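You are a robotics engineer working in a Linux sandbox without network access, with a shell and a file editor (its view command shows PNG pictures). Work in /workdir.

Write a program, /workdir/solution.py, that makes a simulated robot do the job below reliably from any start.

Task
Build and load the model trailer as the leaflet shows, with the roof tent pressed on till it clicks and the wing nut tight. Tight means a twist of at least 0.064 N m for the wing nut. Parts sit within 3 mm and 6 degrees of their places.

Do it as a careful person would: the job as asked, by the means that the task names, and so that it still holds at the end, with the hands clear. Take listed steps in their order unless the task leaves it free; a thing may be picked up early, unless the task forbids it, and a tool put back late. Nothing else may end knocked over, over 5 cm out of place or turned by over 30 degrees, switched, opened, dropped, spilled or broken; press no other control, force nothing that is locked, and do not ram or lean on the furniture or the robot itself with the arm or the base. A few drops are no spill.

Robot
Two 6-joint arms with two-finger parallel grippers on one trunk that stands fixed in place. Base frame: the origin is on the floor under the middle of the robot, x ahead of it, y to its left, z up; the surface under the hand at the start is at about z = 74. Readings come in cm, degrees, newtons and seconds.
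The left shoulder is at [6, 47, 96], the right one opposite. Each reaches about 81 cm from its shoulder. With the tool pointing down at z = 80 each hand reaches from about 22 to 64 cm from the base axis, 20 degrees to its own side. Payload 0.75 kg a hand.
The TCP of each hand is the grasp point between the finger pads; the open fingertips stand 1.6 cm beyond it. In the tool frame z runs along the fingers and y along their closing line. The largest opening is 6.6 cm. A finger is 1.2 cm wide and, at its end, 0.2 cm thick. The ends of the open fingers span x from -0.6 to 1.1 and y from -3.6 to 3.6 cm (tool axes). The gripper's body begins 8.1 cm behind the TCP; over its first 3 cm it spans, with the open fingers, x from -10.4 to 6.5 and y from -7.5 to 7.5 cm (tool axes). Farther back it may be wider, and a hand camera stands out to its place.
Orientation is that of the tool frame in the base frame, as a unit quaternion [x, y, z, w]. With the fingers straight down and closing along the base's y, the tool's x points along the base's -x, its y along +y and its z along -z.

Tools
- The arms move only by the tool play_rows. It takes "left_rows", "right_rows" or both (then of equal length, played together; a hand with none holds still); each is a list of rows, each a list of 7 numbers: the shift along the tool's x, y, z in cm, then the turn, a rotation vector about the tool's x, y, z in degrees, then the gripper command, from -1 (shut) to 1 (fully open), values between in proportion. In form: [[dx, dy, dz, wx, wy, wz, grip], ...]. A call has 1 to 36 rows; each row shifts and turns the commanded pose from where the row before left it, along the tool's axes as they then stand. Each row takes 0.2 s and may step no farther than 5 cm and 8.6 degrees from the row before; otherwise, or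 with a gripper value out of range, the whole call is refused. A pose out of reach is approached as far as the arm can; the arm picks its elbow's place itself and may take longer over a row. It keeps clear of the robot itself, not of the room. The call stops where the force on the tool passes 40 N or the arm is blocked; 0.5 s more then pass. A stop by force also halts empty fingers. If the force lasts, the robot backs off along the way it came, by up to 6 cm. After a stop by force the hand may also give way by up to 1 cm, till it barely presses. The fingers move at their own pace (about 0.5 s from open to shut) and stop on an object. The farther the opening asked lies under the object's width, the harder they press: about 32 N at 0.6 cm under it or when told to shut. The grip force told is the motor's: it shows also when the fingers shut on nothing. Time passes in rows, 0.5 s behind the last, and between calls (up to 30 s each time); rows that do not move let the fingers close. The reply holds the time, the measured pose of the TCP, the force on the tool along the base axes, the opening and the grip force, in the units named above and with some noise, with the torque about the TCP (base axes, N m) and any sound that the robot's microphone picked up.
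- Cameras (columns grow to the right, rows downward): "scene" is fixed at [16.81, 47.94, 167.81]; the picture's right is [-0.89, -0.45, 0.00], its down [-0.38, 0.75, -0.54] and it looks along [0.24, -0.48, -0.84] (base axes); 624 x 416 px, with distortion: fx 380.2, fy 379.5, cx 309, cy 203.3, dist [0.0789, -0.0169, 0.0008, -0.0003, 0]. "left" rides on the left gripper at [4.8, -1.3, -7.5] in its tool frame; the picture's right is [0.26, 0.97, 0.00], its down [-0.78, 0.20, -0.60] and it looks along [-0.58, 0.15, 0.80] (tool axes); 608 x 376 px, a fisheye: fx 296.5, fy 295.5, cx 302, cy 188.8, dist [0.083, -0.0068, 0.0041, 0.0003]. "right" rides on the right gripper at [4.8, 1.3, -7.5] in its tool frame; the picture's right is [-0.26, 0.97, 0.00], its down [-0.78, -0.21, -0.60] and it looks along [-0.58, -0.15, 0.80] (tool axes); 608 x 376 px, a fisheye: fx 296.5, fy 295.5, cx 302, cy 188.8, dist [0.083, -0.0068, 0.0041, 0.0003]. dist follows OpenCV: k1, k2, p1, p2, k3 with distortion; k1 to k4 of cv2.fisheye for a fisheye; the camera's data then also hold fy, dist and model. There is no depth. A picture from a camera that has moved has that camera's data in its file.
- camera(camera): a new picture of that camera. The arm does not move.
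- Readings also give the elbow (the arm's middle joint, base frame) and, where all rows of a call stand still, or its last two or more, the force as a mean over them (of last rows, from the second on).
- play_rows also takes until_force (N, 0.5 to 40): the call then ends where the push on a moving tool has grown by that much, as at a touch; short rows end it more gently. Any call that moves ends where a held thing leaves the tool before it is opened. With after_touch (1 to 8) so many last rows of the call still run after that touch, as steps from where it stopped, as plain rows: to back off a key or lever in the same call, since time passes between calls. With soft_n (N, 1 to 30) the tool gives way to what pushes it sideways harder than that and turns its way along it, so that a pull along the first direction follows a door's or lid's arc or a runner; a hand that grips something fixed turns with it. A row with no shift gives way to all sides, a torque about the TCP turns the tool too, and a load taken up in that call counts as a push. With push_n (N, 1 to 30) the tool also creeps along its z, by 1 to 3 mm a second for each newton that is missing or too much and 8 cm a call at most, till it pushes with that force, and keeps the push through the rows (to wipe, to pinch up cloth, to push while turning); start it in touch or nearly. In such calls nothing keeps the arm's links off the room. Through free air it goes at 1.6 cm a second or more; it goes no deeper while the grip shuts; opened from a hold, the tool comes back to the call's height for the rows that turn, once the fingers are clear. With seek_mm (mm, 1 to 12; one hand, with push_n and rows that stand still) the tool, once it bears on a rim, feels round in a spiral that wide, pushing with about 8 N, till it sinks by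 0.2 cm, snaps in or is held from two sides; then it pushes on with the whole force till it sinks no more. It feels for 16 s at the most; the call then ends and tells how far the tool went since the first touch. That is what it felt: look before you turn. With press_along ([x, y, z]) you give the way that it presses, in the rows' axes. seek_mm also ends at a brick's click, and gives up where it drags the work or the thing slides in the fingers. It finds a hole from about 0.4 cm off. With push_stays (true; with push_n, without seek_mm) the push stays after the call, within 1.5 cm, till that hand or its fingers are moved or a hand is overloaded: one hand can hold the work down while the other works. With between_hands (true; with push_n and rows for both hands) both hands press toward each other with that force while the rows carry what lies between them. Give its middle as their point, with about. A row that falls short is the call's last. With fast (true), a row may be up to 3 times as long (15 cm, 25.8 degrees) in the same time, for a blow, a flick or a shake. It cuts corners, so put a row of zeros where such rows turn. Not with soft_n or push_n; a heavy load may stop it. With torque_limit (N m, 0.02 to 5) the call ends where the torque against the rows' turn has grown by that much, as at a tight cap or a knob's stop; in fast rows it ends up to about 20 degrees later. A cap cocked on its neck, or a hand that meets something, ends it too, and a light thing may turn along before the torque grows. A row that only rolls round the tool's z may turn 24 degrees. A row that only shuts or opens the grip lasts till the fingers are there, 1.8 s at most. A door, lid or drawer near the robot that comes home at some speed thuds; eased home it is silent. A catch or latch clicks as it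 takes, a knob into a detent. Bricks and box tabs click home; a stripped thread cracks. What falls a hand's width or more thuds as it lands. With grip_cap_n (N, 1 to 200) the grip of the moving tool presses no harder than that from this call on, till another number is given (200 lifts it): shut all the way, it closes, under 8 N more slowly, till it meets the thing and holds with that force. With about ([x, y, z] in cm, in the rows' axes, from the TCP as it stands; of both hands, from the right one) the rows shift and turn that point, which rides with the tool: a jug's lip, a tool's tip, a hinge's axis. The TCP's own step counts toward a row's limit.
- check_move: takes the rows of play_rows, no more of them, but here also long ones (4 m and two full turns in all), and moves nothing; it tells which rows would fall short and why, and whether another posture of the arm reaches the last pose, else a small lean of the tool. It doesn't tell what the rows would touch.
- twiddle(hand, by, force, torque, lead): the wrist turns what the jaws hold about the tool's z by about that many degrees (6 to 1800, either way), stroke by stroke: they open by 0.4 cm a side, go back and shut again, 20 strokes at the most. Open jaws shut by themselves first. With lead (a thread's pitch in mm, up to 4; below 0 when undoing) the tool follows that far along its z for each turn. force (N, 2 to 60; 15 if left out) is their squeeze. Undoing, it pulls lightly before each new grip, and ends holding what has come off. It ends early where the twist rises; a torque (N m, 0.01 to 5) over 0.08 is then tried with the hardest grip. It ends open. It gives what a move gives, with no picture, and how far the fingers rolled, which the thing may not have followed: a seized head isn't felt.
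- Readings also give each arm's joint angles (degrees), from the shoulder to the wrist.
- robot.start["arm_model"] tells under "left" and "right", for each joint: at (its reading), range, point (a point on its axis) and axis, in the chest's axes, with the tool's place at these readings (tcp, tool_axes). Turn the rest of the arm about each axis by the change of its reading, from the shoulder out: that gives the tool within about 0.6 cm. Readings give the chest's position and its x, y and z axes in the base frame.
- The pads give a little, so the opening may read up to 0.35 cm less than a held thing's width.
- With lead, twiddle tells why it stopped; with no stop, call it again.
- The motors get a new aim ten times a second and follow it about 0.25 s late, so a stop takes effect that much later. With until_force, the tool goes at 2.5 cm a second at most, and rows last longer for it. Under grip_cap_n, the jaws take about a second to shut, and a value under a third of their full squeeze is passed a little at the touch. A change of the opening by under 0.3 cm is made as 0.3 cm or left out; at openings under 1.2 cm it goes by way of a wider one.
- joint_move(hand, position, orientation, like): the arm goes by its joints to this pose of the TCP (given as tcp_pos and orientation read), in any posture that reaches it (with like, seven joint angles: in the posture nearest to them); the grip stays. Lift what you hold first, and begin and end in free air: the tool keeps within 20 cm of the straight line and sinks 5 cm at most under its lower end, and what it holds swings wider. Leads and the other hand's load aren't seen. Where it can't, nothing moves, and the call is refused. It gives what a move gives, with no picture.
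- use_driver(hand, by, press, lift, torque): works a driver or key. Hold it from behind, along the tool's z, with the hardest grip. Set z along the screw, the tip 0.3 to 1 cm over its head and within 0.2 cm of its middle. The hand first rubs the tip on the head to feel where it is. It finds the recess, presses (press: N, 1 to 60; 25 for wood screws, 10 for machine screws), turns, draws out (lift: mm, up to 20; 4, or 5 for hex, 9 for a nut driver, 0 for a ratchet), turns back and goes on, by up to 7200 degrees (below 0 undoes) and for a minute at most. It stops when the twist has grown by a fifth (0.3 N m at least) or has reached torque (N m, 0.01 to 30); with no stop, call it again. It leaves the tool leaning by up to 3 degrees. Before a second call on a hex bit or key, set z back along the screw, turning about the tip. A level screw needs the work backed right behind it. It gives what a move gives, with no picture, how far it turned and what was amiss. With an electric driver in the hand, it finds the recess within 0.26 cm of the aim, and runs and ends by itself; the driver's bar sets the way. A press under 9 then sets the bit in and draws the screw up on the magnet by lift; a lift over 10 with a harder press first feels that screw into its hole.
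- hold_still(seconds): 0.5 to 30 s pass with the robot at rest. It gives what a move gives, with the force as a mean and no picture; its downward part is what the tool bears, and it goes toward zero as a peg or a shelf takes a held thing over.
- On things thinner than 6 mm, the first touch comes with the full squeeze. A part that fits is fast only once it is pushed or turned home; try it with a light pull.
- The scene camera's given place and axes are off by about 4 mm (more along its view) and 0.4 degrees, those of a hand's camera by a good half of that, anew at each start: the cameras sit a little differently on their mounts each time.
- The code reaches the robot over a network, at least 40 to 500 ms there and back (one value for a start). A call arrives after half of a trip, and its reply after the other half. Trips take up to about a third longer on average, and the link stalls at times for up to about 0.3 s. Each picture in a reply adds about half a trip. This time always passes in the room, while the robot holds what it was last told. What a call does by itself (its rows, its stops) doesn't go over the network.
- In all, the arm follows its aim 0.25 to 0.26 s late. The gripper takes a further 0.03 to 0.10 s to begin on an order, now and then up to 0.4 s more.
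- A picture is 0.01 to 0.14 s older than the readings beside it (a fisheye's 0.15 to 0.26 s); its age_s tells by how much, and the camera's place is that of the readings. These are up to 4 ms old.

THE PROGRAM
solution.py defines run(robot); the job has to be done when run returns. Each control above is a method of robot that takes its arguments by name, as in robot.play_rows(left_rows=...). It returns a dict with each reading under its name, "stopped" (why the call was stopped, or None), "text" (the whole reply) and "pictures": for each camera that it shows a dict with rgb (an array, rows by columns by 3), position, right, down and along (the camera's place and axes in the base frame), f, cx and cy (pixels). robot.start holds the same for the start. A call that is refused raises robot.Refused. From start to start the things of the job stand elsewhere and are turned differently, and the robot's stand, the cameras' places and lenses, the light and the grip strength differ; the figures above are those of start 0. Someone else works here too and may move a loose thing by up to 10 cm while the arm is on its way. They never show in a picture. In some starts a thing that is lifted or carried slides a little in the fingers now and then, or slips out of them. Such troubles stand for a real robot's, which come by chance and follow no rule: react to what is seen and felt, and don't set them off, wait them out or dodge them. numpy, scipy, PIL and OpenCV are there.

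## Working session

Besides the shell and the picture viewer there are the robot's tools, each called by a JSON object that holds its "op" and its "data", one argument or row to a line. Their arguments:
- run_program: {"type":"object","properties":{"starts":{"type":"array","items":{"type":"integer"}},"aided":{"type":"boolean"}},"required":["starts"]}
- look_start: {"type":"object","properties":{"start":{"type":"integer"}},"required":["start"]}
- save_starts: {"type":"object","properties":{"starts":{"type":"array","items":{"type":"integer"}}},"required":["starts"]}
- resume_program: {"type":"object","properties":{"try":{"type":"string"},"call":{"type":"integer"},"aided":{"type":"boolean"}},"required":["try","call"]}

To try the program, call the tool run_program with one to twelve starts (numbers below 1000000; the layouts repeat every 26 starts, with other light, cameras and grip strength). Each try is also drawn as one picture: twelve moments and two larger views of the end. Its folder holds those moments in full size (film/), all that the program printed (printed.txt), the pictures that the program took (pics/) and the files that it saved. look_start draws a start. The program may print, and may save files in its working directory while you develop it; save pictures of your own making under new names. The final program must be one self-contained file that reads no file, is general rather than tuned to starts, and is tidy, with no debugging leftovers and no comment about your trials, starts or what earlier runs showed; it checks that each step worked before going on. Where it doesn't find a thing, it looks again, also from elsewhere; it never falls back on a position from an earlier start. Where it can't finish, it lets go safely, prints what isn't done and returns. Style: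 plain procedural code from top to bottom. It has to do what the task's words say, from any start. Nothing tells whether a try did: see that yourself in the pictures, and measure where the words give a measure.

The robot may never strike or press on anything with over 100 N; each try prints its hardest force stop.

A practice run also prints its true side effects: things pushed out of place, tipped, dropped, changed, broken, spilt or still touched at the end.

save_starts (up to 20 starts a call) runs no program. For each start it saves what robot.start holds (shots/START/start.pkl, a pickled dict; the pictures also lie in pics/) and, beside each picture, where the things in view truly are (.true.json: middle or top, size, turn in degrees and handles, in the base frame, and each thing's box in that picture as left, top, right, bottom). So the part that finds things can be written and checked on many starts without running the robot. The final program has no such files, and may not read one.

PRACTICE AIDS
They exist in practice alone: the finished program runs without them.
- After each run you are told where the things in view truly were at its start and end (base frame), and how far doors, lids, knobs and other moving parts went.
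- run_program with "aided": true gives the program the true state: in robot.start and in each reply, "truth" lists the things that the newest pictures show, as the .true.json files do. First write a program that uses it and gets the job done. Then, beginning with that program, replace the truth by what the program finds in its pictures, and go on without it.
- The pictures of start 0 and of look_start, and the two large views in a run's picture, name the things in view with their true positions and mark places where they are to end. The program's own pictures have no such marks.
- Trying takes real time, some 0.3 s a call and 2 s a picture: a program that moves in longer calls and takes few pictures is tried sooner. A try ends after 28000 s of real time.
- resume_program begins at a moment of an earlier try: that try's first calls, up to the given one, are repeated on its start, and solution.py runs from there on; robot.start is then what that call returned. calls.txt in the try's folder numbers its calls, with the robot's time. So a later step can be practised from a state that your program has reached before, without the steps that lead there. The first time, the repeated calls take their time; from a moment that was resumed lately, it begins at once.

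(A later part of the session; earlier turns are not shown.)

```bash
cd /workdir; cat src/60_plan.py
```

```text
# ---------------------------------------------------------------------------------------------
# Planning: which hand takes a part how, and where it sets it down on the way if it has to.
# ---------------------------------------------------------------------------------------------
FINGERTIP = np.array([0.4, 0, 1.66])
HAND_CORNERS = np.array([(-0.1, 0, 1.66), (0.92, 0, 1.66), (6.9, 0, -6.3), (-10.8, 0, -9.1)])
ACROSS_X, ACROSS_Y, ACROSS_Z = [turn(2, 90)], [np.eye(4)], [turn(0, 90)]
ALL_ROUND, ASKEW = [turn(2, angle) for angle in range(0, 180, 15)], [turn(0, s * 13) for s in SIDES]
MAKESHIFT = 4.0  # the cost of a grip that only serves to take a part to a better spot or to the other hand
FLAT_GRIPS = ((0.15, MAKESHIFT), (0.0, MAKESHIFT + 1))  # the depths and costs of grips on a thin part that lies flat
GRIPS = {  # closing lines, the width there, points to hold, how far the fingertips go past them, and a cost
    "trailer": [(ACROSS_Y, 1.36, [(-8.2, 3.3, -2.05)], 0.7, 0)],
    "tank": [(ACROSS_Y, 4.2, [(0, 0, 1.85)], 0.3, 0), (ACROSS_X, 5.6, [(0, 0, 1.85)], 0.3, 0.4),
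             (ACROSS_Y, 4.2, [(s * 1.7, 0, 2.3) for s in SIDES], 0.3, 1.5),
             (ACROSS_X, 5.6, [(0, s * 1.0, 2.3) for s in SIDES], 0.3, 1.9), (ALL_ROUND, 1.36, [(0, 0, 3.7)], 0.15, MAKESHIFT)],
    "cooler": [(ACROSS_Y, 4.1, [(0, 0, 1.9)], 0.3, 0), (ACROSS_X, 5.5, [(0, 0, 1.9)], 0.3, 0.4),
               (ACROSS_Y, 4.1, [(s * 1.7, 0, 2.3) for s in SIDES], 0.3, 1.5),
               (ACROSS_X, 5.5, [(0, s * 1.0, 2.3) for s in SIDES], 0.3, 1.9)],
    "chest": [(ACROSS_Y, 3.45, [(0, 0, 1.65)], 0.25, 0), (ACROSS_X, 5.8, [(0, 0, 1.65)], 0.25, 0.6),
              (ACROSS_Y, 3.5, [(s * 1.8, 0, 1.9) for s in SIDES], 0.25, 1.5)],
    "can": [(ACROSS_Y, 1.58, [(0, 0, 2.6)], 0.2, 0), (ACROSS_X, 3.36, [(0, 0, 2.5), (0, 0, 1.2)], 0.1, 0.1),
            (ACROSS_Z, 4.47, [(0, 0, 2.23)], 0.15, 0.5)],
    "bottle": [(ALL_ROUND, 2.16, [(0, 0, 2.2), (0, 0, 1.2)], 0.3, 0), (ACROSS_Z, 4.38, [(0, 0, 2.19)], 0.3, 0.5)],
    "mudguard": [(ACROSS_Y, 2.6, [(0, 0, 2.05)], 0.5, 0), (ACROSS_Y, 2.6, [(s * 1.8, 0, 2.05) for s in SIDES], 0.5, 1.2),
                 (ASKEW, 2.6, [(0, 0, 2.05)], 0.7, MAKESHIFT), (ACROSS_Y, 2.6, [(s * 4.4, 0, 0.12) for s in SIDES], 0.5, MAKESHIFT),
                 (ACROSS_Z, 0.23, [(s * 4.5, 0, 0.12) for s in SIDES], 0.2, MAKESHIFT)],
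    "side": [(ACROSS_Y, 0.56, [(x, 0, 1.7) for x in (0, -2, 2, -4, 4, -6.7, 6.7)], 0.5, 0),
             *((ACROSS_Z, 2.72, [(x, 0, 1.36) for x in (0, -3.6, 3.6, -7.5, 7.5)], depth, cost) for depth, cost in FLAT_GRIPS)],
    "end": [*((ACROSS_Y, 0.56, [(x, 0, z) for x in (0, -1.6, 1.6, -4, 4)], 0.5, cost) for z, cost in ((1.7, 0), (2.3, 0.3))),
            *((ACROSS_Z, 2.72, [(x, 0, 1.36) for x in (-1.4, 1.4, -4.5, 4.5)], depth, cost) for depth, cost in FLAT_GRIPS)],
    "hoop": [(ACROSS_Y, 0.86, [(x, 0, 6.9) for x in (0, -1.8, 1.8, -5.2, 5.2)], 0.7, 0),
             *((ACROSS_X, 0.86, [(s * 5.6, 0, z) for s in SIDES for z in (2.2, 4.8)], 0.15 + depth, cost) for depth, cost in FLAT_GRIPS),
             *((ACROSS_Z, 0.83, [(x, 0, 6.92) for x in (0, -1.8, 1.8)], 0.15 + depth, cost) for depth, cost in FLAT_GRIPS)],
    "rack": [(ACROSS_X, 0.45, [(x, y, 0.85) for x in (-5.07, 5.07) for y in (0, -2.2, 2.2)], 0.45, 0)],
    "wheel": [(ALL_ROUND, 5.66, [(0, 0, 1.1)], 0.35, 0)],
    "tent": [(ACROSS_Y, 5.18, [(0, 0, 1.45)], 0.35, 0), (ACROSS_Y, 5.18, [(s * 2.9, 0, 1.45) for s in SIDES], 0.35, 1.5),
             (ACROSS_Z, 2.38, [(s * 3.0, t * 1.4, 1.19) for s in SIDES for t in SIDES], 0.3, MAKESHIFT)],
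    "nut": [(ACROSS_X, 3.02, [(0, 0, 1.1)], 0.65, 0), (ACROSS_X, 3.02, [(0, 0, 1.3)], 0.2, 1.5),
            (ACROSS_Y, 1.26, [(0, 0, 0.6)], 0.25, 1.0)]}
LET_GO = {"mudguard": 0.5, "nut": 0.45}  # how high over its seat the hand stops lowering a part
CRAMPED = (7.0, 1.0, 0.3, 0.0)
PLAY_TO_TAKE, PLAY_TO_LEAVE, RELAY_COST, HANDOVER_COST = 0.8, 0.4, 2.0, 14.0
HANDOVER_RUN = 14  # how far the hands come and go straight at a handover
IN_THE_AIR = np.array([frame((x, y, 102), rotation) for x in (31, 38) for y in (-8, 0, 8)
                       for rotation in Rotation.random(3000, random_state=0).as_matrix()])
STRIP = -19.2  # the middle of the strip of table in front of the board


def strikes_body(points):
    """Whether any of these points in the tool's frame lies within the gripper's body."""
    x, z = points[:, 0], points[:, 2]
    return np.any((-11 < x) & (x < 7) & (z < np.where(x < -2.8, -9, -6.3)))


def grasps_of(kind, points):
    """The tool's frames in the part's frame, with the widths that they hold and their costs."""
    leans, tip = np.r_[-60:61:5, 70:291:10], FINGERTIP * (0.25 if kind == "nut" else 1, 1, 1)
    entries = [(frame(point) @ line @ turn(2, flip) @ turn(1, 180 + lean) @ frame((0, 0, depth) - tip),
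                width, cost + 0.1 * np.hypot(*point[:2]))
               for lines, width, holds, depth, cost in GRIPS[kind]
               for line in lines for flip in (0, 180) for point in holds for lean in leans]
    entries = [entry for entry in entries if not strikes_body(carry(inverse(entry[0]), points[::3]))]
    return dict(zip(("poses", "widths", "costs"), map(np.array, zip(*entries))))


def hold_costs(poses, part, lift=3.0):
    """For each pose of a part, each hand and each grasp: how hard it is to hold the part so and lift it."""
    grasps = part["grasps"]
    costs = np.full((len(poses), len(HANDS), len(grasps["costs"])), np.inf)
    for pose, row in zip(poses, costs):
        upward = pose[2] @ grasps["poses"]
        lean = np.degrees(np.arccos(np.clip(-upward[:, 2], -1, 1)))
        usable = (lean < 56) & (np.abs(upward[:, 1]) < 0.45)
        usable &= (upward[:, :3] @ HAND_CORNERS.T).min(1) + upward[:, 3] > carry(pose, part["skin"])[:, 2].min() + 0.1
        tools = pose @ grasps["poses"][usable]
        for k, hand in enumerate(HANDS):
            row[k, usable] = strain(hand, np.stack([tools, raised(tools, lift)])).mean(0)
        row += (lean / 45) ** 2 + grasps["costs"] / 2
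    return costs


def seat_costs(poses, part):
    """The same for poses on the trailer, where the nut has to be held by its wings from straight above."""
    grasps = part["grasps"]
    if part["kind"] != "nut":
        return np.where(grasps["costs"] < MAKESHIFT, hold_costs(poses, part), np.inf)
    axial = (grasps["poses"][:, 2, 2] < -0.999) & (grasps["widths"] == grasps["widths"].max())
    return np.where(axial, hold_costs(poses, part, 1.0), np.inf)


def likenesses(part, pose):
    """The poses in which a part looks and fits the same."""
    step = 15 if part["kind"] in (*ROUND, "nut") else 360 if part["kind"] == "rack" else 180
    return [pose @ turn(2, angle) for angle in range(0, 360, step)]


def relay_poses(job, part, space):
    """Free poses for a part, upright or lying as it does now: some where both hands reach, some near it."""
    board, up = job["board"]["pose"], part["pose"][2, :3]
    lanes = np.r_[np.arange(-12.5, 13, 1.5), [] if part["kind"] in ROUND else STRIP]
    spots = carry(board, [(x, y, 0) for x in lanes for y in np.arange(-38.5, 39, 1.5)])
    spots[:, 2] = ground_height(job, spots)
    shared = np.max([np.linalg.norm((spots - SHOULDERS[hand])[:, :2], axis=1) for hand in HANDS], axis=0)
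    near = np.linalg.norm(spots - part["pose"][:3, 3], axis=1) + 99 * (spots[:, 2] < board[2, 3])
    rests = [] if part["kind"] in ("side", "end", "hoop") else [np.eye(4)]
    if up[2] < 0.7:
        axis = np.eye(3)[np.abs(up).argmax()] * np.sign(up[np.abs(up).argmax()])
        rests.append(frame(rotation=Rotation.align_vectors([(0, 0, 1)], [axis])[0].as_matrix()))
    poses = []
    for rest in rests:
        rest = rest @ frame(-part["skin"].mean(0))
        rest = raised(rest, -carry(rest, part["skin"])[:, 2].min())
        turned = [turn(2, yaw_of(board) + yaw) @ rest for yaw in range(0, 360, 15)]
        outlines = [carry(pose, np.vstack([part["skin"][::3], *part["shape"]["solids"]])) * (1, 1, 0) for pose in turned]
        for order, count in ((shared, 4), (near, 2)):
            taken = []
            for spot in spots[np.argsort(order)]:
                level = 2 if spot[2] == board[2, 3] else 1
                if any(np.linalg.norm(spot - other) < 4 for other in taken) or headroom(space[level], spot[None]) < -0.7:
                    continue
                free = [frame(spot) @ pose for pose, outline in zip(turned, outlines)
                        if headroom(space[level], spot + outline) > -0.7 and ground_height(job, spot + outline).min() == spot[2]]
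                poses, taken = poses + free, taken + [spot] * bool(free)
                if len(taken) == count:
                    break
    return poses


def cramping(job, space, part, pose, index, play):
    """What it costs for lack of room to have the open fingers round a part, at one of its grasps."""
    width, pose = part["grasps"]["widths"][index], pose @ part["grasps"]["poses"][index]
    fingers = finger_points(job, min(WIDE_OPEN, width + play))
    if not all(clearance(job, space, raised(backed(pose, distance), 0.3), fingers[::4]) for distance in (3, 6)):
        return np.inf
    level = clearance(job, space, pose, fingers)
    if level == 0 and clearance(job, space, raised(pose, 0.25), finger_points(job, width + play / 2)) == 0:
        return np.inf
    return CRAMPED[level]


def move_of(part, hand, index, goal, then):
    """A hand takes the part to a goal; then is "seat", "rest" or the move of the other hand that takes it over."""
    return {"hand": hand, "grasp": part["grasps"]["poses"][index], "width": part["grasps"]["widths"][index],
            "goal": goal, "then": then}


def air_costs(move):
    """How hard it is for a hand to come to its grasp from its own side, with the part at each pose in the air."""
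    tools, side = IN_THE_AIR @ move["grasp"], 1 if move["hand"] == "left" else -1
    usable, costs = (side * tools[:, 1, 2] < -0.45) & (tools[:, 2, 2] < 0.1), np.full(len(tools), np.inf, np.float32)
    costs[usable] = strain(move["hand"], np.stack([tools[usable], backed(tools[usable], HANDOVER_RUN)])).mean(0)
    return costs


def handover(job, move, takers):
    """Completes a move by the best of the takers: moves of the other hand with their costs. Gives its cost too."""
    def sweep(move, runs):
        points = np.vstack([finger_points(job, move["width"] + 1)[::3], job["gripper"]["body"][::2]])
        return np.vstack([carry(backed(move["grasp"], run), points) for run in runs])

    giving, giver = air_costs(move), KDTree(sweep(move, (0, 3, 6)))
    options = [((giving + costs).min(), (giving + costs).argmin(), taker) for costs, taker in takers]
    for cost, at, taker in sorted((option for option in options if option[0] < np.inf), key=lambda option: option[0]):
        if all(giver.query(sweep(taker, [run]), distance_upper_bound=1.7)[0].min() == np.inf for run in (0, 3, 6)):
            return cost, {**move, "goal": IN_THE_AIR[at], "then": taker}
    return np.inf, None


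def takers_of(job, space, part, goals):
    """For each hand, its best moves after a handover: to the seat, or else back to the other hand."""
    grasps, costs, takers = part["grasps"], 1.5 * seat_costs(goals, part), {hand: [] for hand in HANDS}
    for k, hand in enumerate(HANDS):
        for index in np.argsort(costs[:, k].min(0))[:150]:
            move = move_of(part, hand, index, goals[costs[:, k, index].argmin()], "seat")
            cost = costs[:, k, index].min() + cramping(job, space, part, move["goal"], index, PLAY_TO_LEAVE)
            takers[hand] += [(cost + air_costs(move), move)] if cost < np.inf else []
    usual = np.flatnonzero((grasps["costs"] < MAKESHIFT) & (grasps["poses"][:, 2, 2] < -0.7))
    for hand in [hand for hand in HANDS if not takers[hand]]:
        for index in usual[::1 + len(usual) // 100]:
            cost, move = handover(job, move_of(part, hand, index, None, None), takers[other_hand(hand)])
            takers[hand] += [(cost + RELAY_COST + air_costs(move), move)] if move else []
    return takers


def plan_move(job, part, place):
    """The first move of the cheapest way of a part to its place, or None if there is no way.
    Node 0 is where the part is; then come its seat, a handover in the air, and the spots to rest it on."""
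    grasps, space = part["grasps"], height_map(job, [part["name"]])
    goals = likenesses(part, raised(place, LET_GO.get(part["kind"], 0)))
    poses = [part["pose"], *goals, place, *relay_poses(job, part, space)]
    costs, air, first = hold_costs(poses, part), 1 + len(goals), 2 + len(goals)
    for hand, grasp in part["failed"]:
        unlike = np.linalg.norm((grasps["poses"] - grasp) * (1, 1, 1, 0.3), axis=(1, 2))
        costs[0, HANDS.index(hand)] += np.exp(-(unlike / 0.6) ** 2)
    costs[1:air], costs[air] = 1.5 * seat_costs(goals, part), HANDOVER_COST
    checked, takers, handovers = np.zeros(costs.shape[::2], bool), {}, {}
    while True:
        values = [np.r_[np.inf, np.zeros(air), np.full(len(poses) - first, np.inf)]]
        for _ in range(2):
            onward = (costs + values[-1][:, None, None]).min(0)
            values.append(np.r_[values[0][:first], (costs[first:] + onward).min((1, 2)) + RELAY_COST])
        node, legs, unchecked = 0, [], set()
        for value in values[::-1]:
            onward = costs + value[:, None, None]
            totals = costs[node] + onward.min(0)
            ranked = [(node, onward[:, hand, grasp].argmin(), hand, grasp, totals[hand, grasp])
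                      for hand, grasp in zip(*np.unravel_index(np.argsort(totals, axis=None)[:40], totals.shape))
                      if totals[hand, grasp] < np.inf]
            if not ranked:
                return None
            legs.append(ranked[0])
            if not checked[ranked[0][:2], ranked[0][3]].all():
                unchecked |= {(end, grasp) for *ends, _, grasp, _ in ranked for end in ends if not checked[end, grasp]}
            node = ranked[0][1]
            if node < first:
                break
        if not unchecked:
            _, node, hand, grasp, cost = legs[0]
            trace("  plan", cost, [int(leg[1] >= air) + int(leg[1] > air) for leg in legs], len(handovers))
            if node == air:
                return handovers[hand, grasp]
            return move_of(part, HANDS[hand], grasp, poses[node], "seat" if node < air else "rest")
        for node, grasp in {(node, grasp) for node, grasp in unchecked if node != air}:
            play = PLAY_TO_LEAVE if 0 < node < air else PLAY_TO_TAKE
            costs[node, :, grasp] += cramping(job, space, part, poses[node], grasp, play)
            checked[node, grasp] = True
        for _, grasp in unchecked if all(node == air for node, _ in unchecked) else ():
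            takers = takers or takers_of(job, space, part, goals)
            for k, hand in enumerate(HANDS):
                cost, handovers[k, grasp] = handover(job, move_of(part, hand, grasp, None, None), takers[other_hand(hand)])
                costs[air, k, grasp] += cost
            checked[air, grasp] = True


def way_out(job, part, level, overhangs_only):
    """The shortest level shift that takes a part on the ground clear of taller things by a margin, or None."""
    points, ground = carry(raised(part["pose"], 0.5), part["skin"]), job["board"]["pose"][2, 3]
    beside = height_map(job, [part["name"]], (0, points[:, 2].max()))[0]
    above = height_map(job, [part["name"]], (overhangs_only * (ground + 2.5), np.inf))[level]
    outline = points * (1, 1, 0) + (0, 0, ground + 1.5 + MARGINS[level])
    for distance, bearing in product(range(13), range(0, 360, 20)) if points[:, 2].min() < ground + 2.5 else ():
        shift = distance * turn(2, bearing)[:3, 0]
        if headroom(above, outline + shift) > 0 and all(headroom(beside, points + shift * k / distance) > 0
                                                        for k in np.arange(0.5, distance + 0.1, 0.5)):
            return shift
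    return None
```

```bash
cd /workdir; cat src/70_hands.py
```

```text
# ---------------------------------------------------------------------------------------------
# Handling: looking closely, taking a part, and putting it down.
# ---------------------------------------------------------------------------------------------
SEEN = 0.5


def named(job, kind):
    return [thing for thing in job["things"] if thing["kind"] == kind]


def held_pose(job, hand):
    return tool_pose(job, hand) @ job["arms"][hand]["hold"]


def look(job, hand):
    """A new view from a hand; what it holds is taken to be where it was in the fingers."""
    arm = job["arms"][hand]
    if arm["load"]:
        arm["load"]["pose"] = held_pose(job, hand)
    return take_view(job, hand)


def in_holder(job, part):
    if part["name"] not in HOLDERS or part["pose"] is None:
        return False
    return np.dot(gap(job["board"]["pose"] @ flat(*HOLDERS[part["name"]]), part["pose"]), (1, 0.1)) < 1.2


def sight_stock(job, view, part):
    """Refits a part in its holder by the board and all that the holders hold. False if they aren't seen."""
    board, stock = job["board"], [thing for thing in job["things"] if in_holder(job, thing)]
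    whole = joined([(board["shape"], np.eye(4)), *((thing["shape"], flat(*HOLDERS[thing["name"]])) for thing in stock)])
    fit = fit_pose(view, whole, board["pose"], wrist_doubt(view, board["pose"], 0.15, 0.35), blockers(job, board, *stock))
    trace("   stock", fit["match"], fit["count"], to_twist(inverse(part["pose"]) @ fit["pose"] @ flat(*HOLDERS[part["name"]])))
    if fit["match"] < SEEN or fit["count"] < 60:
        return False
    part["pose"] = fit["pose"] @ flat(*HOLDERS[part["name"]])
    return True


def sight(job, view, part, shift, angle):
    """Refits a resting part near where it is believed to be. Gives how well the picture shows it there, or 0."""
    stocked = in_holder(job, part) and sight_stock(job, view, part)
    doubt = doubt_about(part, part["pose"], shift, angle) + wrist_doubt(view, part["pose"], 0.06, 0.15)
    doubt = doubt_about(part, part["pose"], 0.03, 0.3) if stocked else doubt
    fit = fit_pose(view, part["shape"], part["pose"], doubt, blockers(job, part))
    trace("   sight", part["name"], fit["match"], fit["count"], to_twist(inverse(part["pose"]) @ fit["pose"]))
    shown(view, part["shape"], fit, "sight " + part["name"])
    if fit["match"] < (FOUND if stocked or part["kind"] == "nut" else SEEN) or fit["count"] < 15:
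        return 0
    part["pose"] = fit["pose"]
    return fit["match"]


def sight_load(job, view):
    """Refits a held part, which may have slid in the fingers. False if the picture doesn't show it."""
    arm = job["arms"][view["by"]]
    part, pose, pads = arm["load"], view["tool"] @ arm["hold"], view["tool"] @ frame(FINGERTIP)
    best = None
    for slide in (0.15, 0.5, 1.1):
        doubt = spinless(part, seen_from(pose, pads, spread(slide, 0.06, slide, 1.2 + 3 * slide, 16 * slide, 1.2)))
        if slide < 1 or best["match"] < 0.62:
            fit = fit_pose(view, part["shape"], pose, doubt, blockers(job, part))
            best = fit if best is None or fit["match"] > best["match"] + 0.06 else best
    trace("   load", part["name"], best["match"], best["count"], to_twist(inverse(pads) @ best["pose"] @ inverse(pose) @ pads))
    shown(view, part["shape"], best, "load " + part["name"])
    if best["match"] < FOUND or best["count"] < 10:
        return False
    part["pose"], part["doubt"], arm["hold"] = best["pose"], best["doubt"], inverse(view["tool"]) @ best["pose"]
    return True


def level_trailer(job):
    pose = job["trailer"]["pose"]
    return flat(*pose[:2, 3], job["board"]["pose"][2, 3] + DECK_HEIGHT, yaw_of(pose))


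def sight_trailer(job, view, carrier, shift):
    """Refits the trailer with all that is on it, then by the carrier alone: the things that take the next part."""
    load, pose, whole = on_trailer(job), level_trailer(job), loaded_trailer(job)
    doubt = wrist_doubt(view, pose, 0.15, 0.35) + spread(shift, shift, 0.05, 0.1, 0.1, 4 * shift)
    fit = fit_pose(view, whole, pose, doubt, blockers(job, *load))
    trace("   trailer", fit["match"], fit["count"], to_twist(inverse(job["trailer"]["pose"]) @ fit["pose"]))
    shown(view, whole, fit, "trailer")
    if fit["match"] < SEEN or fit["count"] < 40:
        return False
    move_trailer(job, fit["pose"])
    if len(load) > 1:
        members = named(job, carrier)
        part = joined([(thing["shape"], thing["seat"]) for thing in members])
        doubt = 4 * fit["doubt"] + spread(0.05, 0.05, 0.03, 0.1, 0.1, 0.2)
        fine = refine_pose(view, part, fit["pose"], fit["pose"], doubt, blockers(job, *members))
        trace("    carrier", fine["match"], fine["count"], to_twist(inverse(fit["pose"]) @ fine["pose"]))
        if fine["match"] > SEEN:
            move_trailer(job, fine["pose"])
    return True


def nearer_hand(point):
    return min(HANDS, key=lambda hand: np.linalg.norm(point - SHOULDERS[hand]))


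def views_round(job, hand, point, distance):
    """Views down onto a point from several sides."""
    arm = job["arms"][hand]
    outward = np.degrees(np.arctan2(*(point - SHOULDERS[hand])[1::-1]))
    arm["opening"] = 0 if arm["load"] else WIDE_OPEN
    for yaw in outward + np.array([-110, -20, 110]):
        pose = look_pose(job, hand, point, distance, yaw, 25, yaw + 180)
        if pose is not None and travel(job, hand, pose):
            yield look(job, hand)


def search_trailer(job, hand):
    """Looks for the trailer round where it was last. False if it isn't found."""
    for view in views_round(job, hand, job["trailer"]["pose"][:3, 3], 30):
        fit = find_large(view, loaded_trailer(job), level_trailer(job), 10, blockers(job, *on_trailer(job)))
        if fit:
            trace("REFOUND TRAILER", to_twist(inverse(job["trailer"]["pose"]) @ fit["pose"]))
            move_trailer(job, fit["pose"])
            return True
    return False


def search(job, part):
    """Looks for a part round where it was last, then all over the table. False if it isn't found."""
    board, views, found = job["board"]["pose"], [], [(FOUND, None)]
    last, part["pose"] = [] if part["pose"] is None else [carry(part["pose"], part["skin"].mean(0))], None
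    for point in last + list(carry(board, [(-10, 32, 0), (12, 32, 0), (-8, 8, 0), (-8, -14, 0), (-6, -38, 0), (12, -20, 0)])):
        point[2] = board[2, 3]
        views = views[-3:] + list(views_round(job, nearer_hand(point), point, 28))
        found += [locate(job, part, views, likely_spots(job, part, views))] if views else []
        if last and point is last[0] and found[-1][0] < SURELY_FOUND:
            found.append(comb(job, part, views, point))
        score, pose = max(found, key=lambda entry: entry[0])
        trace("SEARCH", part["name"], point, score, pose is not None and to_twist(pose))
        if score > (SEEN if part["kind"] == "nut" else 0.58):
            break
    part["pose"] = pose
    return pose is not None


def backed_clear(job, space, pose, distance):
    """The pose, backed off at least so far, and farther till the wide open hand is well clear."""
    fingers = finger_points(job, WIDE_OPEN, WIDE_OPEN / 2)
    while distance < 16 and clearance(job, space, backed(pose, distance), fingers) < 3:
        distance += 1
    return backed(pose, distance)


def reachable(hand, pose):
    return within_reach(hand, pose) if strain(hand, pose) == np.inf else pose


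def roomy_opening(job, space, pose, width, least):
    """An opening for a thing of this width that leaves the most room both inside and outside the fingers."""
    for play, level in ((2.0, 3), (1.4, 3), (1.2, 2), (0.9, 2), (0.7, 1)):
        opening = min(WIDE_OPEN, width + play)
        if play > least and clearance(job, space, pose, finger_points(job, opening)) >= level:
            return opening
    return min(WIDE_OPEN, width + least)


def withdraw(job, hand, distance=7):
    """Draws the open fingers back from a thing, then opens them wide."""
    pose = tool_pose(job, hand)
    glide(job, hand, backed(pose, 2.5), 0.8)
    glide(job, hand, reachable(hand, backed_clear(job, height_map(job), pose, distance)))
    set_opening(job, hand, WIDE_OPEN)


def close_on(job, hand, pose, width):
    """Goes in to a pose and shuts the fingers. False unless they then hold something of this width."""
    arm = job["arms"][hand]
    glide(job, hand, backed(pose, 0.6), 0.7)
    if gap(tool_pose(job, hand), backed(pose, 0.6))[0] < 0.7 and settle(job, hand, pose, 0.13):
        trace("   in", to_twist(inverse(pose) @ tool_pose(job, hand)))
        opening = arm["opening"]
        if gap(tool_pose(job, hand), pose)[0] < 0.45 and set_opening(job, hand, 0) and -0.4 < arm["width"] - width < 0.25:
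            trace("   shut", arm["width"], width, job["reply"][hand + "_grip_force"])
            return True
        trace("   GRASP FAILED", arm["width"], width, to_twist(inverse(pose) @ tool_pose(job, hand)))
        set_opening(job, hand, opening)
    trace("   NO GRASP", to_twist(inverse(pose) @ tool_pose(job, hand)))
    withdraw(job, hand)
    return False


def grip(job, part, move):
    """From a hand's length away, looks at a part and grips it. False if that didn't work, None if it isn't there."""
    hand, grasp, planned = move["hand"], move["grasp"], part["pose"]
    arm, space = job["arms"][hand], height_map(job, [part["name"]])
    if not sight(job, look(job, hand), part, 0.35, 4):
        return None
    if np.dot(gap(planned, part["pose"]), (1, 0.1)) > 1.6:
        trace("   ELSEWHERE", part["name"])
        return False
    pose = part["pose"] @ grasp
    set_opening(job, hand, roomy_opening(job, space, pose, move["width"], PLAY_TO_TAKE - 0.1))
    inside = carry(inverse(grasp), part["skin"])
    inside = inside[(np.abs(inside[:, 0] - FINGERTIP[0]) < 1.5) & (np.abs(inside[:, 1]) < move["width"] / 2 + 0.3)]
    glide(job, hand, backed(pose, FINGERTIP[2] - inside[:, 2].min() + 0.9), 1.5)
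    part["failed"].append((hand, grasp))
    if not sight(job, look(job, hand), part, 0.08, 1):
        trace("   UNSEEN CLOSE", part["name"])
        withdraw(job, hand)
        return False if sight(job, look(job, hand), part, 0.35, 4) else None
    if not close_on(job, hand, part["pose"] @ grasp, move["width"]):
        return False
    slid = to_twist(inverse(tool_pose(job, hand)) @ part["pose"] @ grasp) * (1, 0, 1, 0, 1, 0)
    arm.update(load=part, hold=from_twist(slid) @ inverse(grasp), held=arm["width"], source=part["pose"])
    part["failed"] = []
    return True


def take(job, part, move):
    """Goes to a resting part and grips it. False if that didn't work; the part's pose is then what is known."""
    hand = move["hand"]
    job["arms"][hand]["opening"] = WIDE_OPEN
    travel(job, hand, reachable(hand, backed_clear(job, height_map(job), part["pose"] @ move["grasp"], 7)))
    taken = grip(job, part, move)
    if taken is None:
        search(job, part)
    return taken


def holding(job, hand):
    """Whether the hand still has its part. If not, the hand is opened."""
    arm = job["arms"][hand]
    if arm["load"] and ("left the tool" in (job["reply"]["stopped"] or "") or arm["width"] < arm["held"] - 0.3):
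        trace("   LOST", arm["load"]["name"], arm["width"], arm["held"], tool_pose(job, hand)[:3, 3])
        arm["load"]["pose"], arm["load"] = held_pose(job, hand), None
        set_opening(job, hand, min(WIDE_OPEN, arm["held"] + PLAY_TO_TAKE))
    return arm["load"] is not None


def carrying_pose(job, hand, pose, height=0.0):
    """The tool's pose that brings the held part to a pose, or so high over it."""
    return reachable(hand, raised(pose, height) @ inverse(job["arms"][hand]["hold"]))


def carry_to(job, hand, pose, height):
    """Draws the held part from under any overhang, lifts it and takes it over a pose. False if it is lost on the way."""
    shift = way_out(job, job["arms"][hand]["load"], 1, True)
    if shift is not None and shift.any():
        trace("  OUT", shift)
        glide(job, hand, raised(tool_pose(job, hand), 0.5), 0.5, free=False)
        glide(job, hand, frame(1.2 * shift) @ tool_pose(job, hand), 0.7, free=False)
    glide(job, hand, reachable(hand, raised(tool_pose(job, hand), 1.8)), 0.6, free=False)
    for _ in range(3):
        if not holding(job, hand) or travel(job, hand, carrying_pose(job, hand, pose, height)):
            break
    return holding(job, hand)


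def let_go(job, hand, play):
    arm = job["arms"][hand]
    part, pose = arm["load"], tool_pose(job, hand)
    opening = roomy_opening(job, height_map(job, [part["name"]]), pose, arm["width"], play)
    part["pose"], arm["load"] = held_pose(job, hand), None
    set_opening(job, hand, min(opening, arm["width"] + 1.4))
    withdraw(job, hand)


def set_down(job, hand, pose):
    """Puts the held part down on the board or table. False if it is lost on the way."""
    part = job["arms"][hand]["load"]
    if not carry_to(job, hand, pose, 2.0):
        return False
    sight_load(job, look(job, hand))
    glide(job, hand, carrying_pose(job, hand, pose, 0.7), 0.7)
    glide(job, hand, carrying_pose(job, hand, pose, -0.15), 0.3, free=False)
    if not holding(job, hand):
        return False
    trace("   down", to_twist(inverse(pose) @ held_pose(job, hand)))
    let_go(job, hand, PLAY_TO_TAKE)
    part["pose"] = pose
    return True


def spare_place(job, hand):
    """Where the held part can be put away: in its holder, or on the handiest free spot."""
    arm, part = job["arms"][hand], job["arms"][hand]["load"]
    poses = relay_poses(job, {**part, "pose": frame(part["pose"][:3, 3])}, height_map(job, [part["name"]]))
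    if part["name"] in HOLDERS or not poses:
        return job["board"]["pose"] @ flat(*HOLDERS.get(part["name"], (0, 0, 0)))
    return min(poses, key=lambda pose: strain(hand, pose @ inverse(arm["hold"])))


def hand_over(job, move):
    """Passes the held part to the other hand in free air. False unless that hand then has it."""
    giver, onward = move["hand"], move["then"]
    taker, part = onward["hand"], job["arms"][giver]["load"]
    if not carry_to(job, giver, move["goal"], 0):
        return False
    sight_load(job, look(job, giver))
    job["arms"][taker].update(parked=False, opening=WIDE_OPEN)
    start, goal = (arm_joints(taker, pose) for pose in (tool_pose(job, taker), backed(part["pose"] @ onward["grasp"], HANDOVER_RUN)))
    follow(job, taker, swing_path(taker, start, goal))
    for _ in range(3):
        glide(job, taker, backed(part["pose"] @ onward["grasp"], 7))
        if not holding(job, giver) or grip(job, part, onward):
            break
    leaving = giver if job["arms"][taker]["load"] else taker
    if leaving == giver:
        let_go(job, giver, PLAY_TO_TAKE)
        job["arms"][taker]["source"] = spare_place(job, taker)
    glide(job, leaving, backed(part["pose"] @ (move if leaving == giver else onward)["grasp"], HANDOVER_RUN))
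    park(job, leaving)
    trace("  HANDED", leaving == giver)
    return holding(job, taker)


def dragging_pose(job, part, shift):
    """The hand and the pose in which its shut fingertips can best press on a part's top all along a shift, or None."""
    space, tops, fingers = height_map(job, [part["name"]]), height_map(job)[0], finger_points(job, 0)[::2]
    cells = np.argwhere(cv2.erode((tops > space[0] + 0.3).astype(np.uint8), np.ones((7, 7), np.uint8)))
    spots = np.c_[MAP_CORNER + CELL * cells, tops[tuple(cells.T)] - CELL][::1 + len(cells) // 40]
    turns = np.array([pointing(yaw, lean, toward) for yaw in range(0, 360, 30)
                      for lean, toward in [(0, 0), *product((20, 40), range(0, 360, 45))]])
    aside = np.linalg.norm(np.cross(spots - carry(part["pose"], part["skin"].mean(0)), unit(shift) + (0, 0, 1e-3))[:, 2:], axis=1)
    poses = np.array([frame(spot) @ turns @ frame(-FINGERTIP) for spot in spots]).reshape(-1, 4, 4)
    costs = np.array([strain(hand, np.stack([poses, frame(shift) @ poses])).sum(0) for hand in HANDS])
    costs += 4 * (1 + poses[:, 2, 2]) + 0.5 * np.repeat(aside, len(turns))
    for k, index in zip(*np.unravel_index(np.argsort(costs, axis=None)[:np.isfinite(costs).sum()], costs.shape)):
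        way = (poses[index], backed(poses[index], 4), frame(shift / 2) @ poses[index], frame(shift) @ poses[index])
        if all(clearance(job, space, raised(pose, 0.3), fingers) > 1 for pose in way):
            return HANDS[k], poses[index]
    return None, None


def drag_free(job, part):
    """Drags a part that no hand can grip into the open, pressing on its top. False if there is no way to."""
    shift = next((shift for level in (4, 3) if (shift := way_out(job, part, level, False)) is not None and shift.any()), None)
    hand, pose = (None, None) if shift is None else dragging_pose(job, part, shift)
    trace("DRAG", part["name"], shift, hand)
    if hand is None:
        return False
    touch, arm = inverse(part["pose"]) @ pose, job["arms"][hand]
    arm["opening"] = WIDE_OPEN
    travel(job, hand, reachable(hand, backed_clear(job, height_map(job), pose, 7)))
    if sight(job, look(job, hand), part, 0.35, 4) and gap(part["pose"] @ touch, pose)[0] < 1:
        set_opening(job, hand, 0)
        glide(job, hand, backed(part["pose"] @ touch, 0.8), 1.0)
        glide(job, hand, part["pose"] @ touch, 0.3, free=False)
        aims = [frame(shift * share) @ arm["aim"] for share in np.r_[0, 0, 0, 0, np.linspace(0, 1.15, 20)]]
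        play(job, hand, aims, push_n=4, press_along=[float(value) for value in -tool_pose(job, hand)[2, :3]])
        arm["aim"], part["pose"] = arm_pose(hand, arm["read"]), frame(shift) @ part["pose"]
        withdraw(job, hand)
    return bool(sight(job, look(job, hand), part, 0.7, 10)) or search(job, part)
```

```bash
cd /workdir; cat src/75_insert.py src/90_job.py
```

```text
# ---------------------------------------------------------------------------------------------
# Fitting a held part into its seat, with the idle hand's camera as a witness from the side.
# ---------------------------------------------------------------------------------------------
PEGGED = ("side", "end", "hoop", "rack")
GATES = {  # the heights over its seat at which a part can catch on the way in; pockets take a part at 0.5
    "mudguard": [1.06], "bottle": [0.65], "side": [1.1], "end": [1.1], "hoop": [2.72, 1.1], "rack": [1.0],
    "wheel": [3.03, 1.9], "tent": [0.35], "nut": [0.78]}
NUDGES = [radius * turn(2, angle)[:2, 0] for radius, angles in
          ((0, (0, 0, 0, 0, 0)), (0.13, (0, 180, 90, 270)), (0, (0, 0)), (0.22, (30, 210, 90, 270, 150, 330)),
           (0.34, (0, 180, 90, 270, 45, 225, 135, 315))) for angle in angles]
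NEW_POSTS = (1, 4, 10)  # the attempts at which the witness takes a new post


def feet_of(part):
    points = part["skin"]
    return points[points[:, 2] < points[:, 2].min() + 0.3] * ((0, 0, 1) if part["kind"] == "nut" else 1)


def misses(part, pose, place):
    """How far a part's lowest points lie from their places: the most sideways, and the most upward."""
    miss = carry(inverse(place) @ pose, feet_of(part)) - feet_of(part)
    return np.linalg.norm(miss[:, :2], axis=1).max(), miss[:, 2].max()


def load_doubt(job, hand):
    """The doubt about a held part's pose over the trailer, as long as only its own hand has seen it."""
    part, pads = job["arms"][hand]["load"], tool_pose(job, hand) @ frame(FINGERTIP)
    return part["doubt"] + spinless(part, seen_from(part["pose"], pads, spread(0.08, 0.06, 0.12, 1.8, 1.0, 0.5)))


def foot_doubt(job, hand, joints):
    """How far off sideways the held part's feet might still be after a picture by the witness at these joint angles."""
    part, witness = job["arms"][hand]["load"], other_hand(hand)
    read = joints - job["arms"][witness]["offsets"]
    view = aim_view(job, {"lens": job["lenses"][witness], "by": witness, "read": read, "width": WIDE_OPEN})
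    index = visible_edges(view, part["shape"], part["pose"], holder_blockers(job, hand) + blockers(job, part))
    _, normals, weights, motion = project_edges(view, part["shape"], part["pose"], index)
    rows = np.einsum("ni,nij->nj", normals, motion)
    doubt = np.linalg.inv(rows.T * weights @ rows / 4 + np.linalg.inv(load_doubt(job, hand) + 1e-8 * np.eye(6)))
    return max(np.sqrt(np.trace(seen_from(frame(foot), np.eye(4), doubt)[:2, :2])) for foot in feet_of(part)[::3])


def post_witness(job, hand, seat):
    """Takes the idle hand to where it best sees the held part over its seat, but not where it has been before."""
    witness, part = other_hand(hand), job["arms"][hand]["load"]
    arm = job["arms"][witness]
    if not arm["parked"]:
        park(job, witness)
    tools = (tool_pose(job, hand), carrying_pose(job, hand, job["trailer"]["pose"] @ seat))
    holder = KDTree(np.vstack([limb_points(job, hand, arm_joints(hand, tool)) for tool in tools]))
    space, fingers = height_map(job), finger_points(job, WIDE_OPEN)[::3]
    rolls = np.array([turn(2, roll) @ turn(1, dip) @ frame(-arm["mount"][:3, 3]) for roll in range(0, 360, 20) for dip in (20, 32)])
    posts = []
    for bearing, slope, distance in product(range(0, 360, 15), (15, 27, 39, 51), (18, 22, 27)):
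        eye = backed(flat(*part["pose"][:3, 3], bearing) @ turn(1, 90 + slope), distance)
        costs = strain(witness, eye @ rolls)
        for k in np.argsort(costs)[:min(10, np.isfinite(costs).sum())]:
            pose = eye @ rolls[k]
            joints = arm_joints(witness, pose)
            if clearance(job, space, raised(pose, -1), fingers) == 3 and holder.query(limb_points(job, witness, joints))[0].min() > 4.5:
                known = sum(np.exp(-(np.linalg.norm(eye[:3, 2] - line) / 0.5) ** 2) for line in arm["posts"])
                posts.append((foot_doubt(job, hand, joints) / 0.015 + costs[k] + 2 * known, pose, eye[:3, 2]))
                break
    for cost, pose, line in sorted(posts, key=lambda post: post[0])[:25]:
        path = travel_path(job, witness, pose)
        if all(holder.query(limb_points(job, witness, joints))[0].min() > 3.5 for joints in path):
            trace("  POST", len(posts), cost, strain(witness, pose), line, np.linalg.norm(pose[:3, 3] - part["pose"][:3, 3]))
            arm.update(parked=False, opening=WIDE_OPEN, posts=arm["posts"] + [line])
            follow(job, witness, path)
            return


def sight_across(job, hand, carrier):
    """Lets the witness look at how the held part stands to the trailer, and corrects the hold by that."""
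    arm, trailer = job["arms"][hand], job["trailer"]
    part, base, doubt = arm["load"], trailer["pose"], load_doubt(job, hand)
    relative, view = inverse(base) @ part["pose"], take_view(job, other_hand(hand))
    if sight_trailer(job, view, carrier, 0.2):
        near, far = (fit_pose(view, part["shape"], trailer["pose"] @ relative, doubt * k, blockers(job, part)) for k in (1, 9))
        fit = far if far["match"] > near["match"] + 0.08 else near
        trace("   across", fit is far, fit["match"], fit["count"], to_twist(inverse(trailer["pose"] @ relative) @ fit["pose"]))
        shown(view, part["shape"], fit, "across " + part["name"])
        if fit["match"] > FOUND and fit["count"] > 10:
            relative = inverse(trailer["pose"]) @ fit["pose"]
    move_trailer(job, base)
    part["pose"], arm["hold"] = base @ relative, inverse(tool_pose(job, hand)) @ base @ relative


def sight_both(job, hand, carrier, shift):
    """Looks at the held part and the trailer. False if one of them isn't seen."""
    view = look(job, hand)
    if not (holding(job, hand) and sight_load(job, view) and sight_trailer(job, view, carrier, shift)):
        return False
    if not job["arms"][other_hand(hand)]["parked"]:
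        sight_across(job, hand, carrier)
    return True


def height_over(job, hand, place):
    return (inverse(place) @ held_pose(job, hand))[2, 3]


def hover(job, hand, aim, height):
    """Brings the held part to rest so high over its aim, coming down afresh till it hangs true."""
    for attempt in range(5):
        if attempt:
            glide(job, hand, carrying_pose(job, hand, aim, height + 0.7), 0.7)
        settle(job, hand, carrying_pose(job, hand, aim, height), 0.07, 2)
        aside, high = misses(job["arms"][hand]["load"], held_pose(job, hand), raised(aim, height))
        if aside < 0.08 + 0.01 * attempt and abs(high) < 0.25:
            break
    trace("  ready", attempt, aside, to_twist(inverse(aim) @ held_pose(job, hand)))


def lower(job, hand, aim, top, bottom):
    """Lowers the held part from one height over its aim to another by short steps. False as soon as it is blocked."""
    hover(job, hand, aim, top)
    for height in np.linspace(top, bottom, int((top - bottom) / 0.55) + 2)[1:]:
        glide(job, hand, carrying_pose(job, hand, aim, height), 0.3, free=False)
        trace("  lowered", height, to_twist(inverse(aim) @ held_pose(job, hand)), job["reply"][hand + "_wrist_force"])
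        if not holding(job, hand) or height_over(job, hand, aim) > height + 0.45 or job["reply"][hand + "_wrist_force"][2] > 15:
            return False
    return True


def press_home(job, hand):
    """Presses the held part straight down. True if it has clicked."""
    arm, down = job["arms"][hand], [float(value) for value in -tool_pose(job, hand)[2, :3]]
    play(job, hand, [arm["aim"]] * 10, push_n=25, press_along=down)
    trace("  pressed", job["snaps"], job["reply"][hand + "_wrist_force"])
    arm["aim"] = arm_pose(hand, arm["read"])
    return job["snaps"] > 0


def lower_in(job, hand, seat, carrier, heights, nudge):
    """Lowers the held part into its seat, with a look at each of the heights and at the end.
    True if it has gone in, False if it hasn't, None if it is out of sight."""
    part, trailer = job["arms"][hand]["load"], job["trailer"]
    left = LET_GO.get(part["kind"], 0)
    settle(job, hand, carrying_pose(job, hand, trailer["pose"] @ seat, heights[0]), 0.1, 2)
    for top, bottom in zip(heights, heights[1:] + [left - 0.15]):
        if not sight_both(job, hand, carrier, 0.1):
            return None
        trace("  over", top, to_twist(inverse(trailer["pose"] @ seat) @ part["pose"]))
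        if top < heights[0] and height_over(job, hand, trailer["pose"] @ seat) > top + 0.45:
            return False
        if not lower(job, hand, trailer["pose"] @ seat @ frame((*nudge, 0)), top - 0.15, bottom) and top > heights[-1]:
            return False
    if not sight_both(job, hand, carrier, 0.1):
        return None
    aside, high = misses(part, part["pose"], trailer["pose"] @ seat)
    trace("  in?", aside, high, to_twist(inverse(trailer["pose"] @ seat) @ part["pose"]))
    gate = GATES.get(part["kind"], [0.5])[-1]
    entered = aside < (0.25 if part["kind"] in ("tent", "nut") else 0.35) and high < max(left + 0.33, gate - 0.45)
    return press_home(job, hand) if part["kind"] == "tent" and (entered or job["snaps"]) else entered


def bring_over(job, hand, seat, carrier, height):
    """Carries the held part over its seat and sights both. False if one of them is lost."""
    for _ in range(2):
        if carry_to(job, hand, job["trailer"]["pose"] @ seat, height) and sight_both(job, hand, carrier, 0.4):
            return True
        if not holding(job, hand) or not search_trailer(job, hand):
            break
    return False


def insert(job, hand, seat, carrier):
    """Takes the held part to its seat on the trailer and lowers it in. False if it didn't go in."""
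    part, trailer, witness = job["arms"][hand]["load"], job["trailer"], other_hand(hand)
    clear = 0.15 - headroom(height_map(job, [part["name"]])[1], carry(trailer["pose"] @ seat, part["skin"]))
    heights = [gate + 0.45 for gate in GATES.get(part["kind"], [0.5])]
    heights = [clear] + heights if clear > heights[0] + 0.6 else [max(clear, heights[0])] + heights[1:]
    if not bring_over(job, hand, seat, carrier, heights[0] + 1.5):
        return False
    job["arms"][witness]["posts"], job["snaps"], outcomes, first = [], 0, [], 0
    for attempt, nudge in enumerate(NUDGES if part["kind"] in PEGGED else NUDGES[:12]):
        if attempt + (part["kind"] in PEGGED) in NEW_POSTS:
            settle(job, hand, carrying_pose(job, hand, trailer["pose"] @ seat, heights[first]), 0.1, 2)
            post_witness(job, hand, seat)
        outcomes.append(lower_in(job, hand, seat, carrier, heights[first:], nudge))
        if outcomes[-1] or not holding(job, hand):
            break
        trace("  MISSED", part["name"], outcomes[-1])
        first = max(0, sum(height > height_over(job, hand, trailer["pose"] @ seat) + 0.1 for height in heights) - 1)
        glide(job, hand, carrying_pose(job, hand, trailer["pose"] @ seat, heights[first] + 0.25), 0.5, free=False)
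        if outcomes[-2:] == [None, None]:
            break
    if not job["arms"][witness]["parked"]:
        park(job, witness)
    return bool(outcomes[-1]) and holding(job, hand)
# ---------------------------------------------------------------------------------------------
# The job.
# ---------------------------------------------------------------------------------------------
MODELS = {"board": board_model, "trailer": trailer_model, "mudguard": mudguard_model, "tank": tank_model,
          "cooler": cooler_model, "chest": chest_model, "can": can_model, "bottle": bottle_model,
          "side": side_model, "end": end_model, "hoop": hoop_model, "rack": rack_model, "wheel": wheel_model,
          "tent": tent_model, "nut": nut_model}
STEPS = (  # the leaflet: each part, what carries it, and its place on the trailer (x, y, z, yaw)
    ("mudguard", "trailer", (8, -1, -1.8, 90)), ("mudguard", "trailer", (-8, -1, -1.8, 90)),
    ("tank", "trailer", (0, 5.6, 0, 0)), ("cooler", "trailer", (0, 0, 0, 0)), ("chest", "trailer", (0, -5.6, 0, 0)),
    ("can", "trailer", (2.7, 12.7, -0.6, 90)), ("can", "trailer", (-2.7, 12.7, -0.6, 90)),
    ("bottle", "trailer", (0, 15, -0.6, 0)),
    ("side", "trailer", (5.6, 0, 0, 90)), ("side", "trailer", (-5.6, 0, 0, 90)),
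    ("end", "trailer", (0, 9.4, 0, 0)), ("end", "trailer", (0, -9.4, 0, 0)),
    ("hoop", "trailer", (0, 9.4, 0, 0)), ("hoop", "trailer", (0, -9.4, 0, 0)),
    ("rack", "hoop", (0, 0, 7.33, 0)),
    ("wheel", "rack", (0, -5.22, 7.75, 0)), ("tent", "rack", (0, 3.7, 7.8, 90)),
    ("nut", "rack", (0, -5.22, 10.0, 0)))
STAGES = {0: 1, 1: 10, 10: 14, 14: 18}  # the steps before which the trailer may be drawn, and the next such step


def new_job(robot):
    job = {"robot": robot, "reply": robot.start, "gripper": gripper_model(), "things": [], "snaps": 0,
           "lenses": robot.start["pictures"],
           "arms": {hand: new_arm(robot.start, hand) for hand in HANDS}}
    for kind, model in MODELS.items():
        shape = make_shape(*model(), 0.6 if kind == "board" else 0.3)
        points = None if kind == "board" else skin(shape["solids"], 0.5)
        grasps = grasps_of(kind, points) if kind in GRIPS else None
        for number in range(2 if kind in ("mudguard", "can", "side", "end", "hoop") else 1):
            job["things"].append({"name": f"{kind} {number + 1}", "kind": kind, "shape": shape, "skin": points,
                                  "grasps": grasps, "pose": None, "failed": [], "seat": None})
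    job["board"], job["trailer"] = job["things"][:2]
    job["trailer"]["seat"] = np.eye(4)
    for hand in HANDS:
        job["arms"][hand]["mount"] = measure_mount(job, hand, robot.start["pictures"][hand])
    return job


def build(job):
    """Takes the steps in their order, till one of them can't be done."""
    for number, step in enumerate(STEPS):
        if number < len(on_trailer(job)) - 1:
            continue
        checkpoint(job, number)
        if number in STAGES:
            stand = best_stand(job, job["home"], STEPS[number:STAGES[number]], STEPS[STAGES[number]:])
            if stand is not None:
                draw_trailer(job, stand)
        if not fit_part(job, *step):
            return
    checkpoint(job, len(STEPS))


def finish(job):
    """Puts back what is still held, takes both hands away and tells what is left undone."""
    for hand, arm in job["arms"].items():
        if holding(job, hand):
            set_down(job, hand, arm["source"])
        arm["opening"] = WIDE_OPEN
        park(job, hand)
    left = [kind for kind, *_ in STEPS[len(on_trailer(job)) - 1:]]
    print("Not done: " + ", ".join(left) if left else "The trailer is built: the tent clicked and the wing nut is tight.")


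def run(robot):
    job = new_job(robot)
    try:
        views = survey(job) or survey(job)
        if views:
            find_parts(job, views)
            views.clear()
            job["home"] = job["trailer"]["pose"]
            build(job)
    except robot.Refused as refusal:
        print("A move was refused:", refusal)
    finish(job)
```

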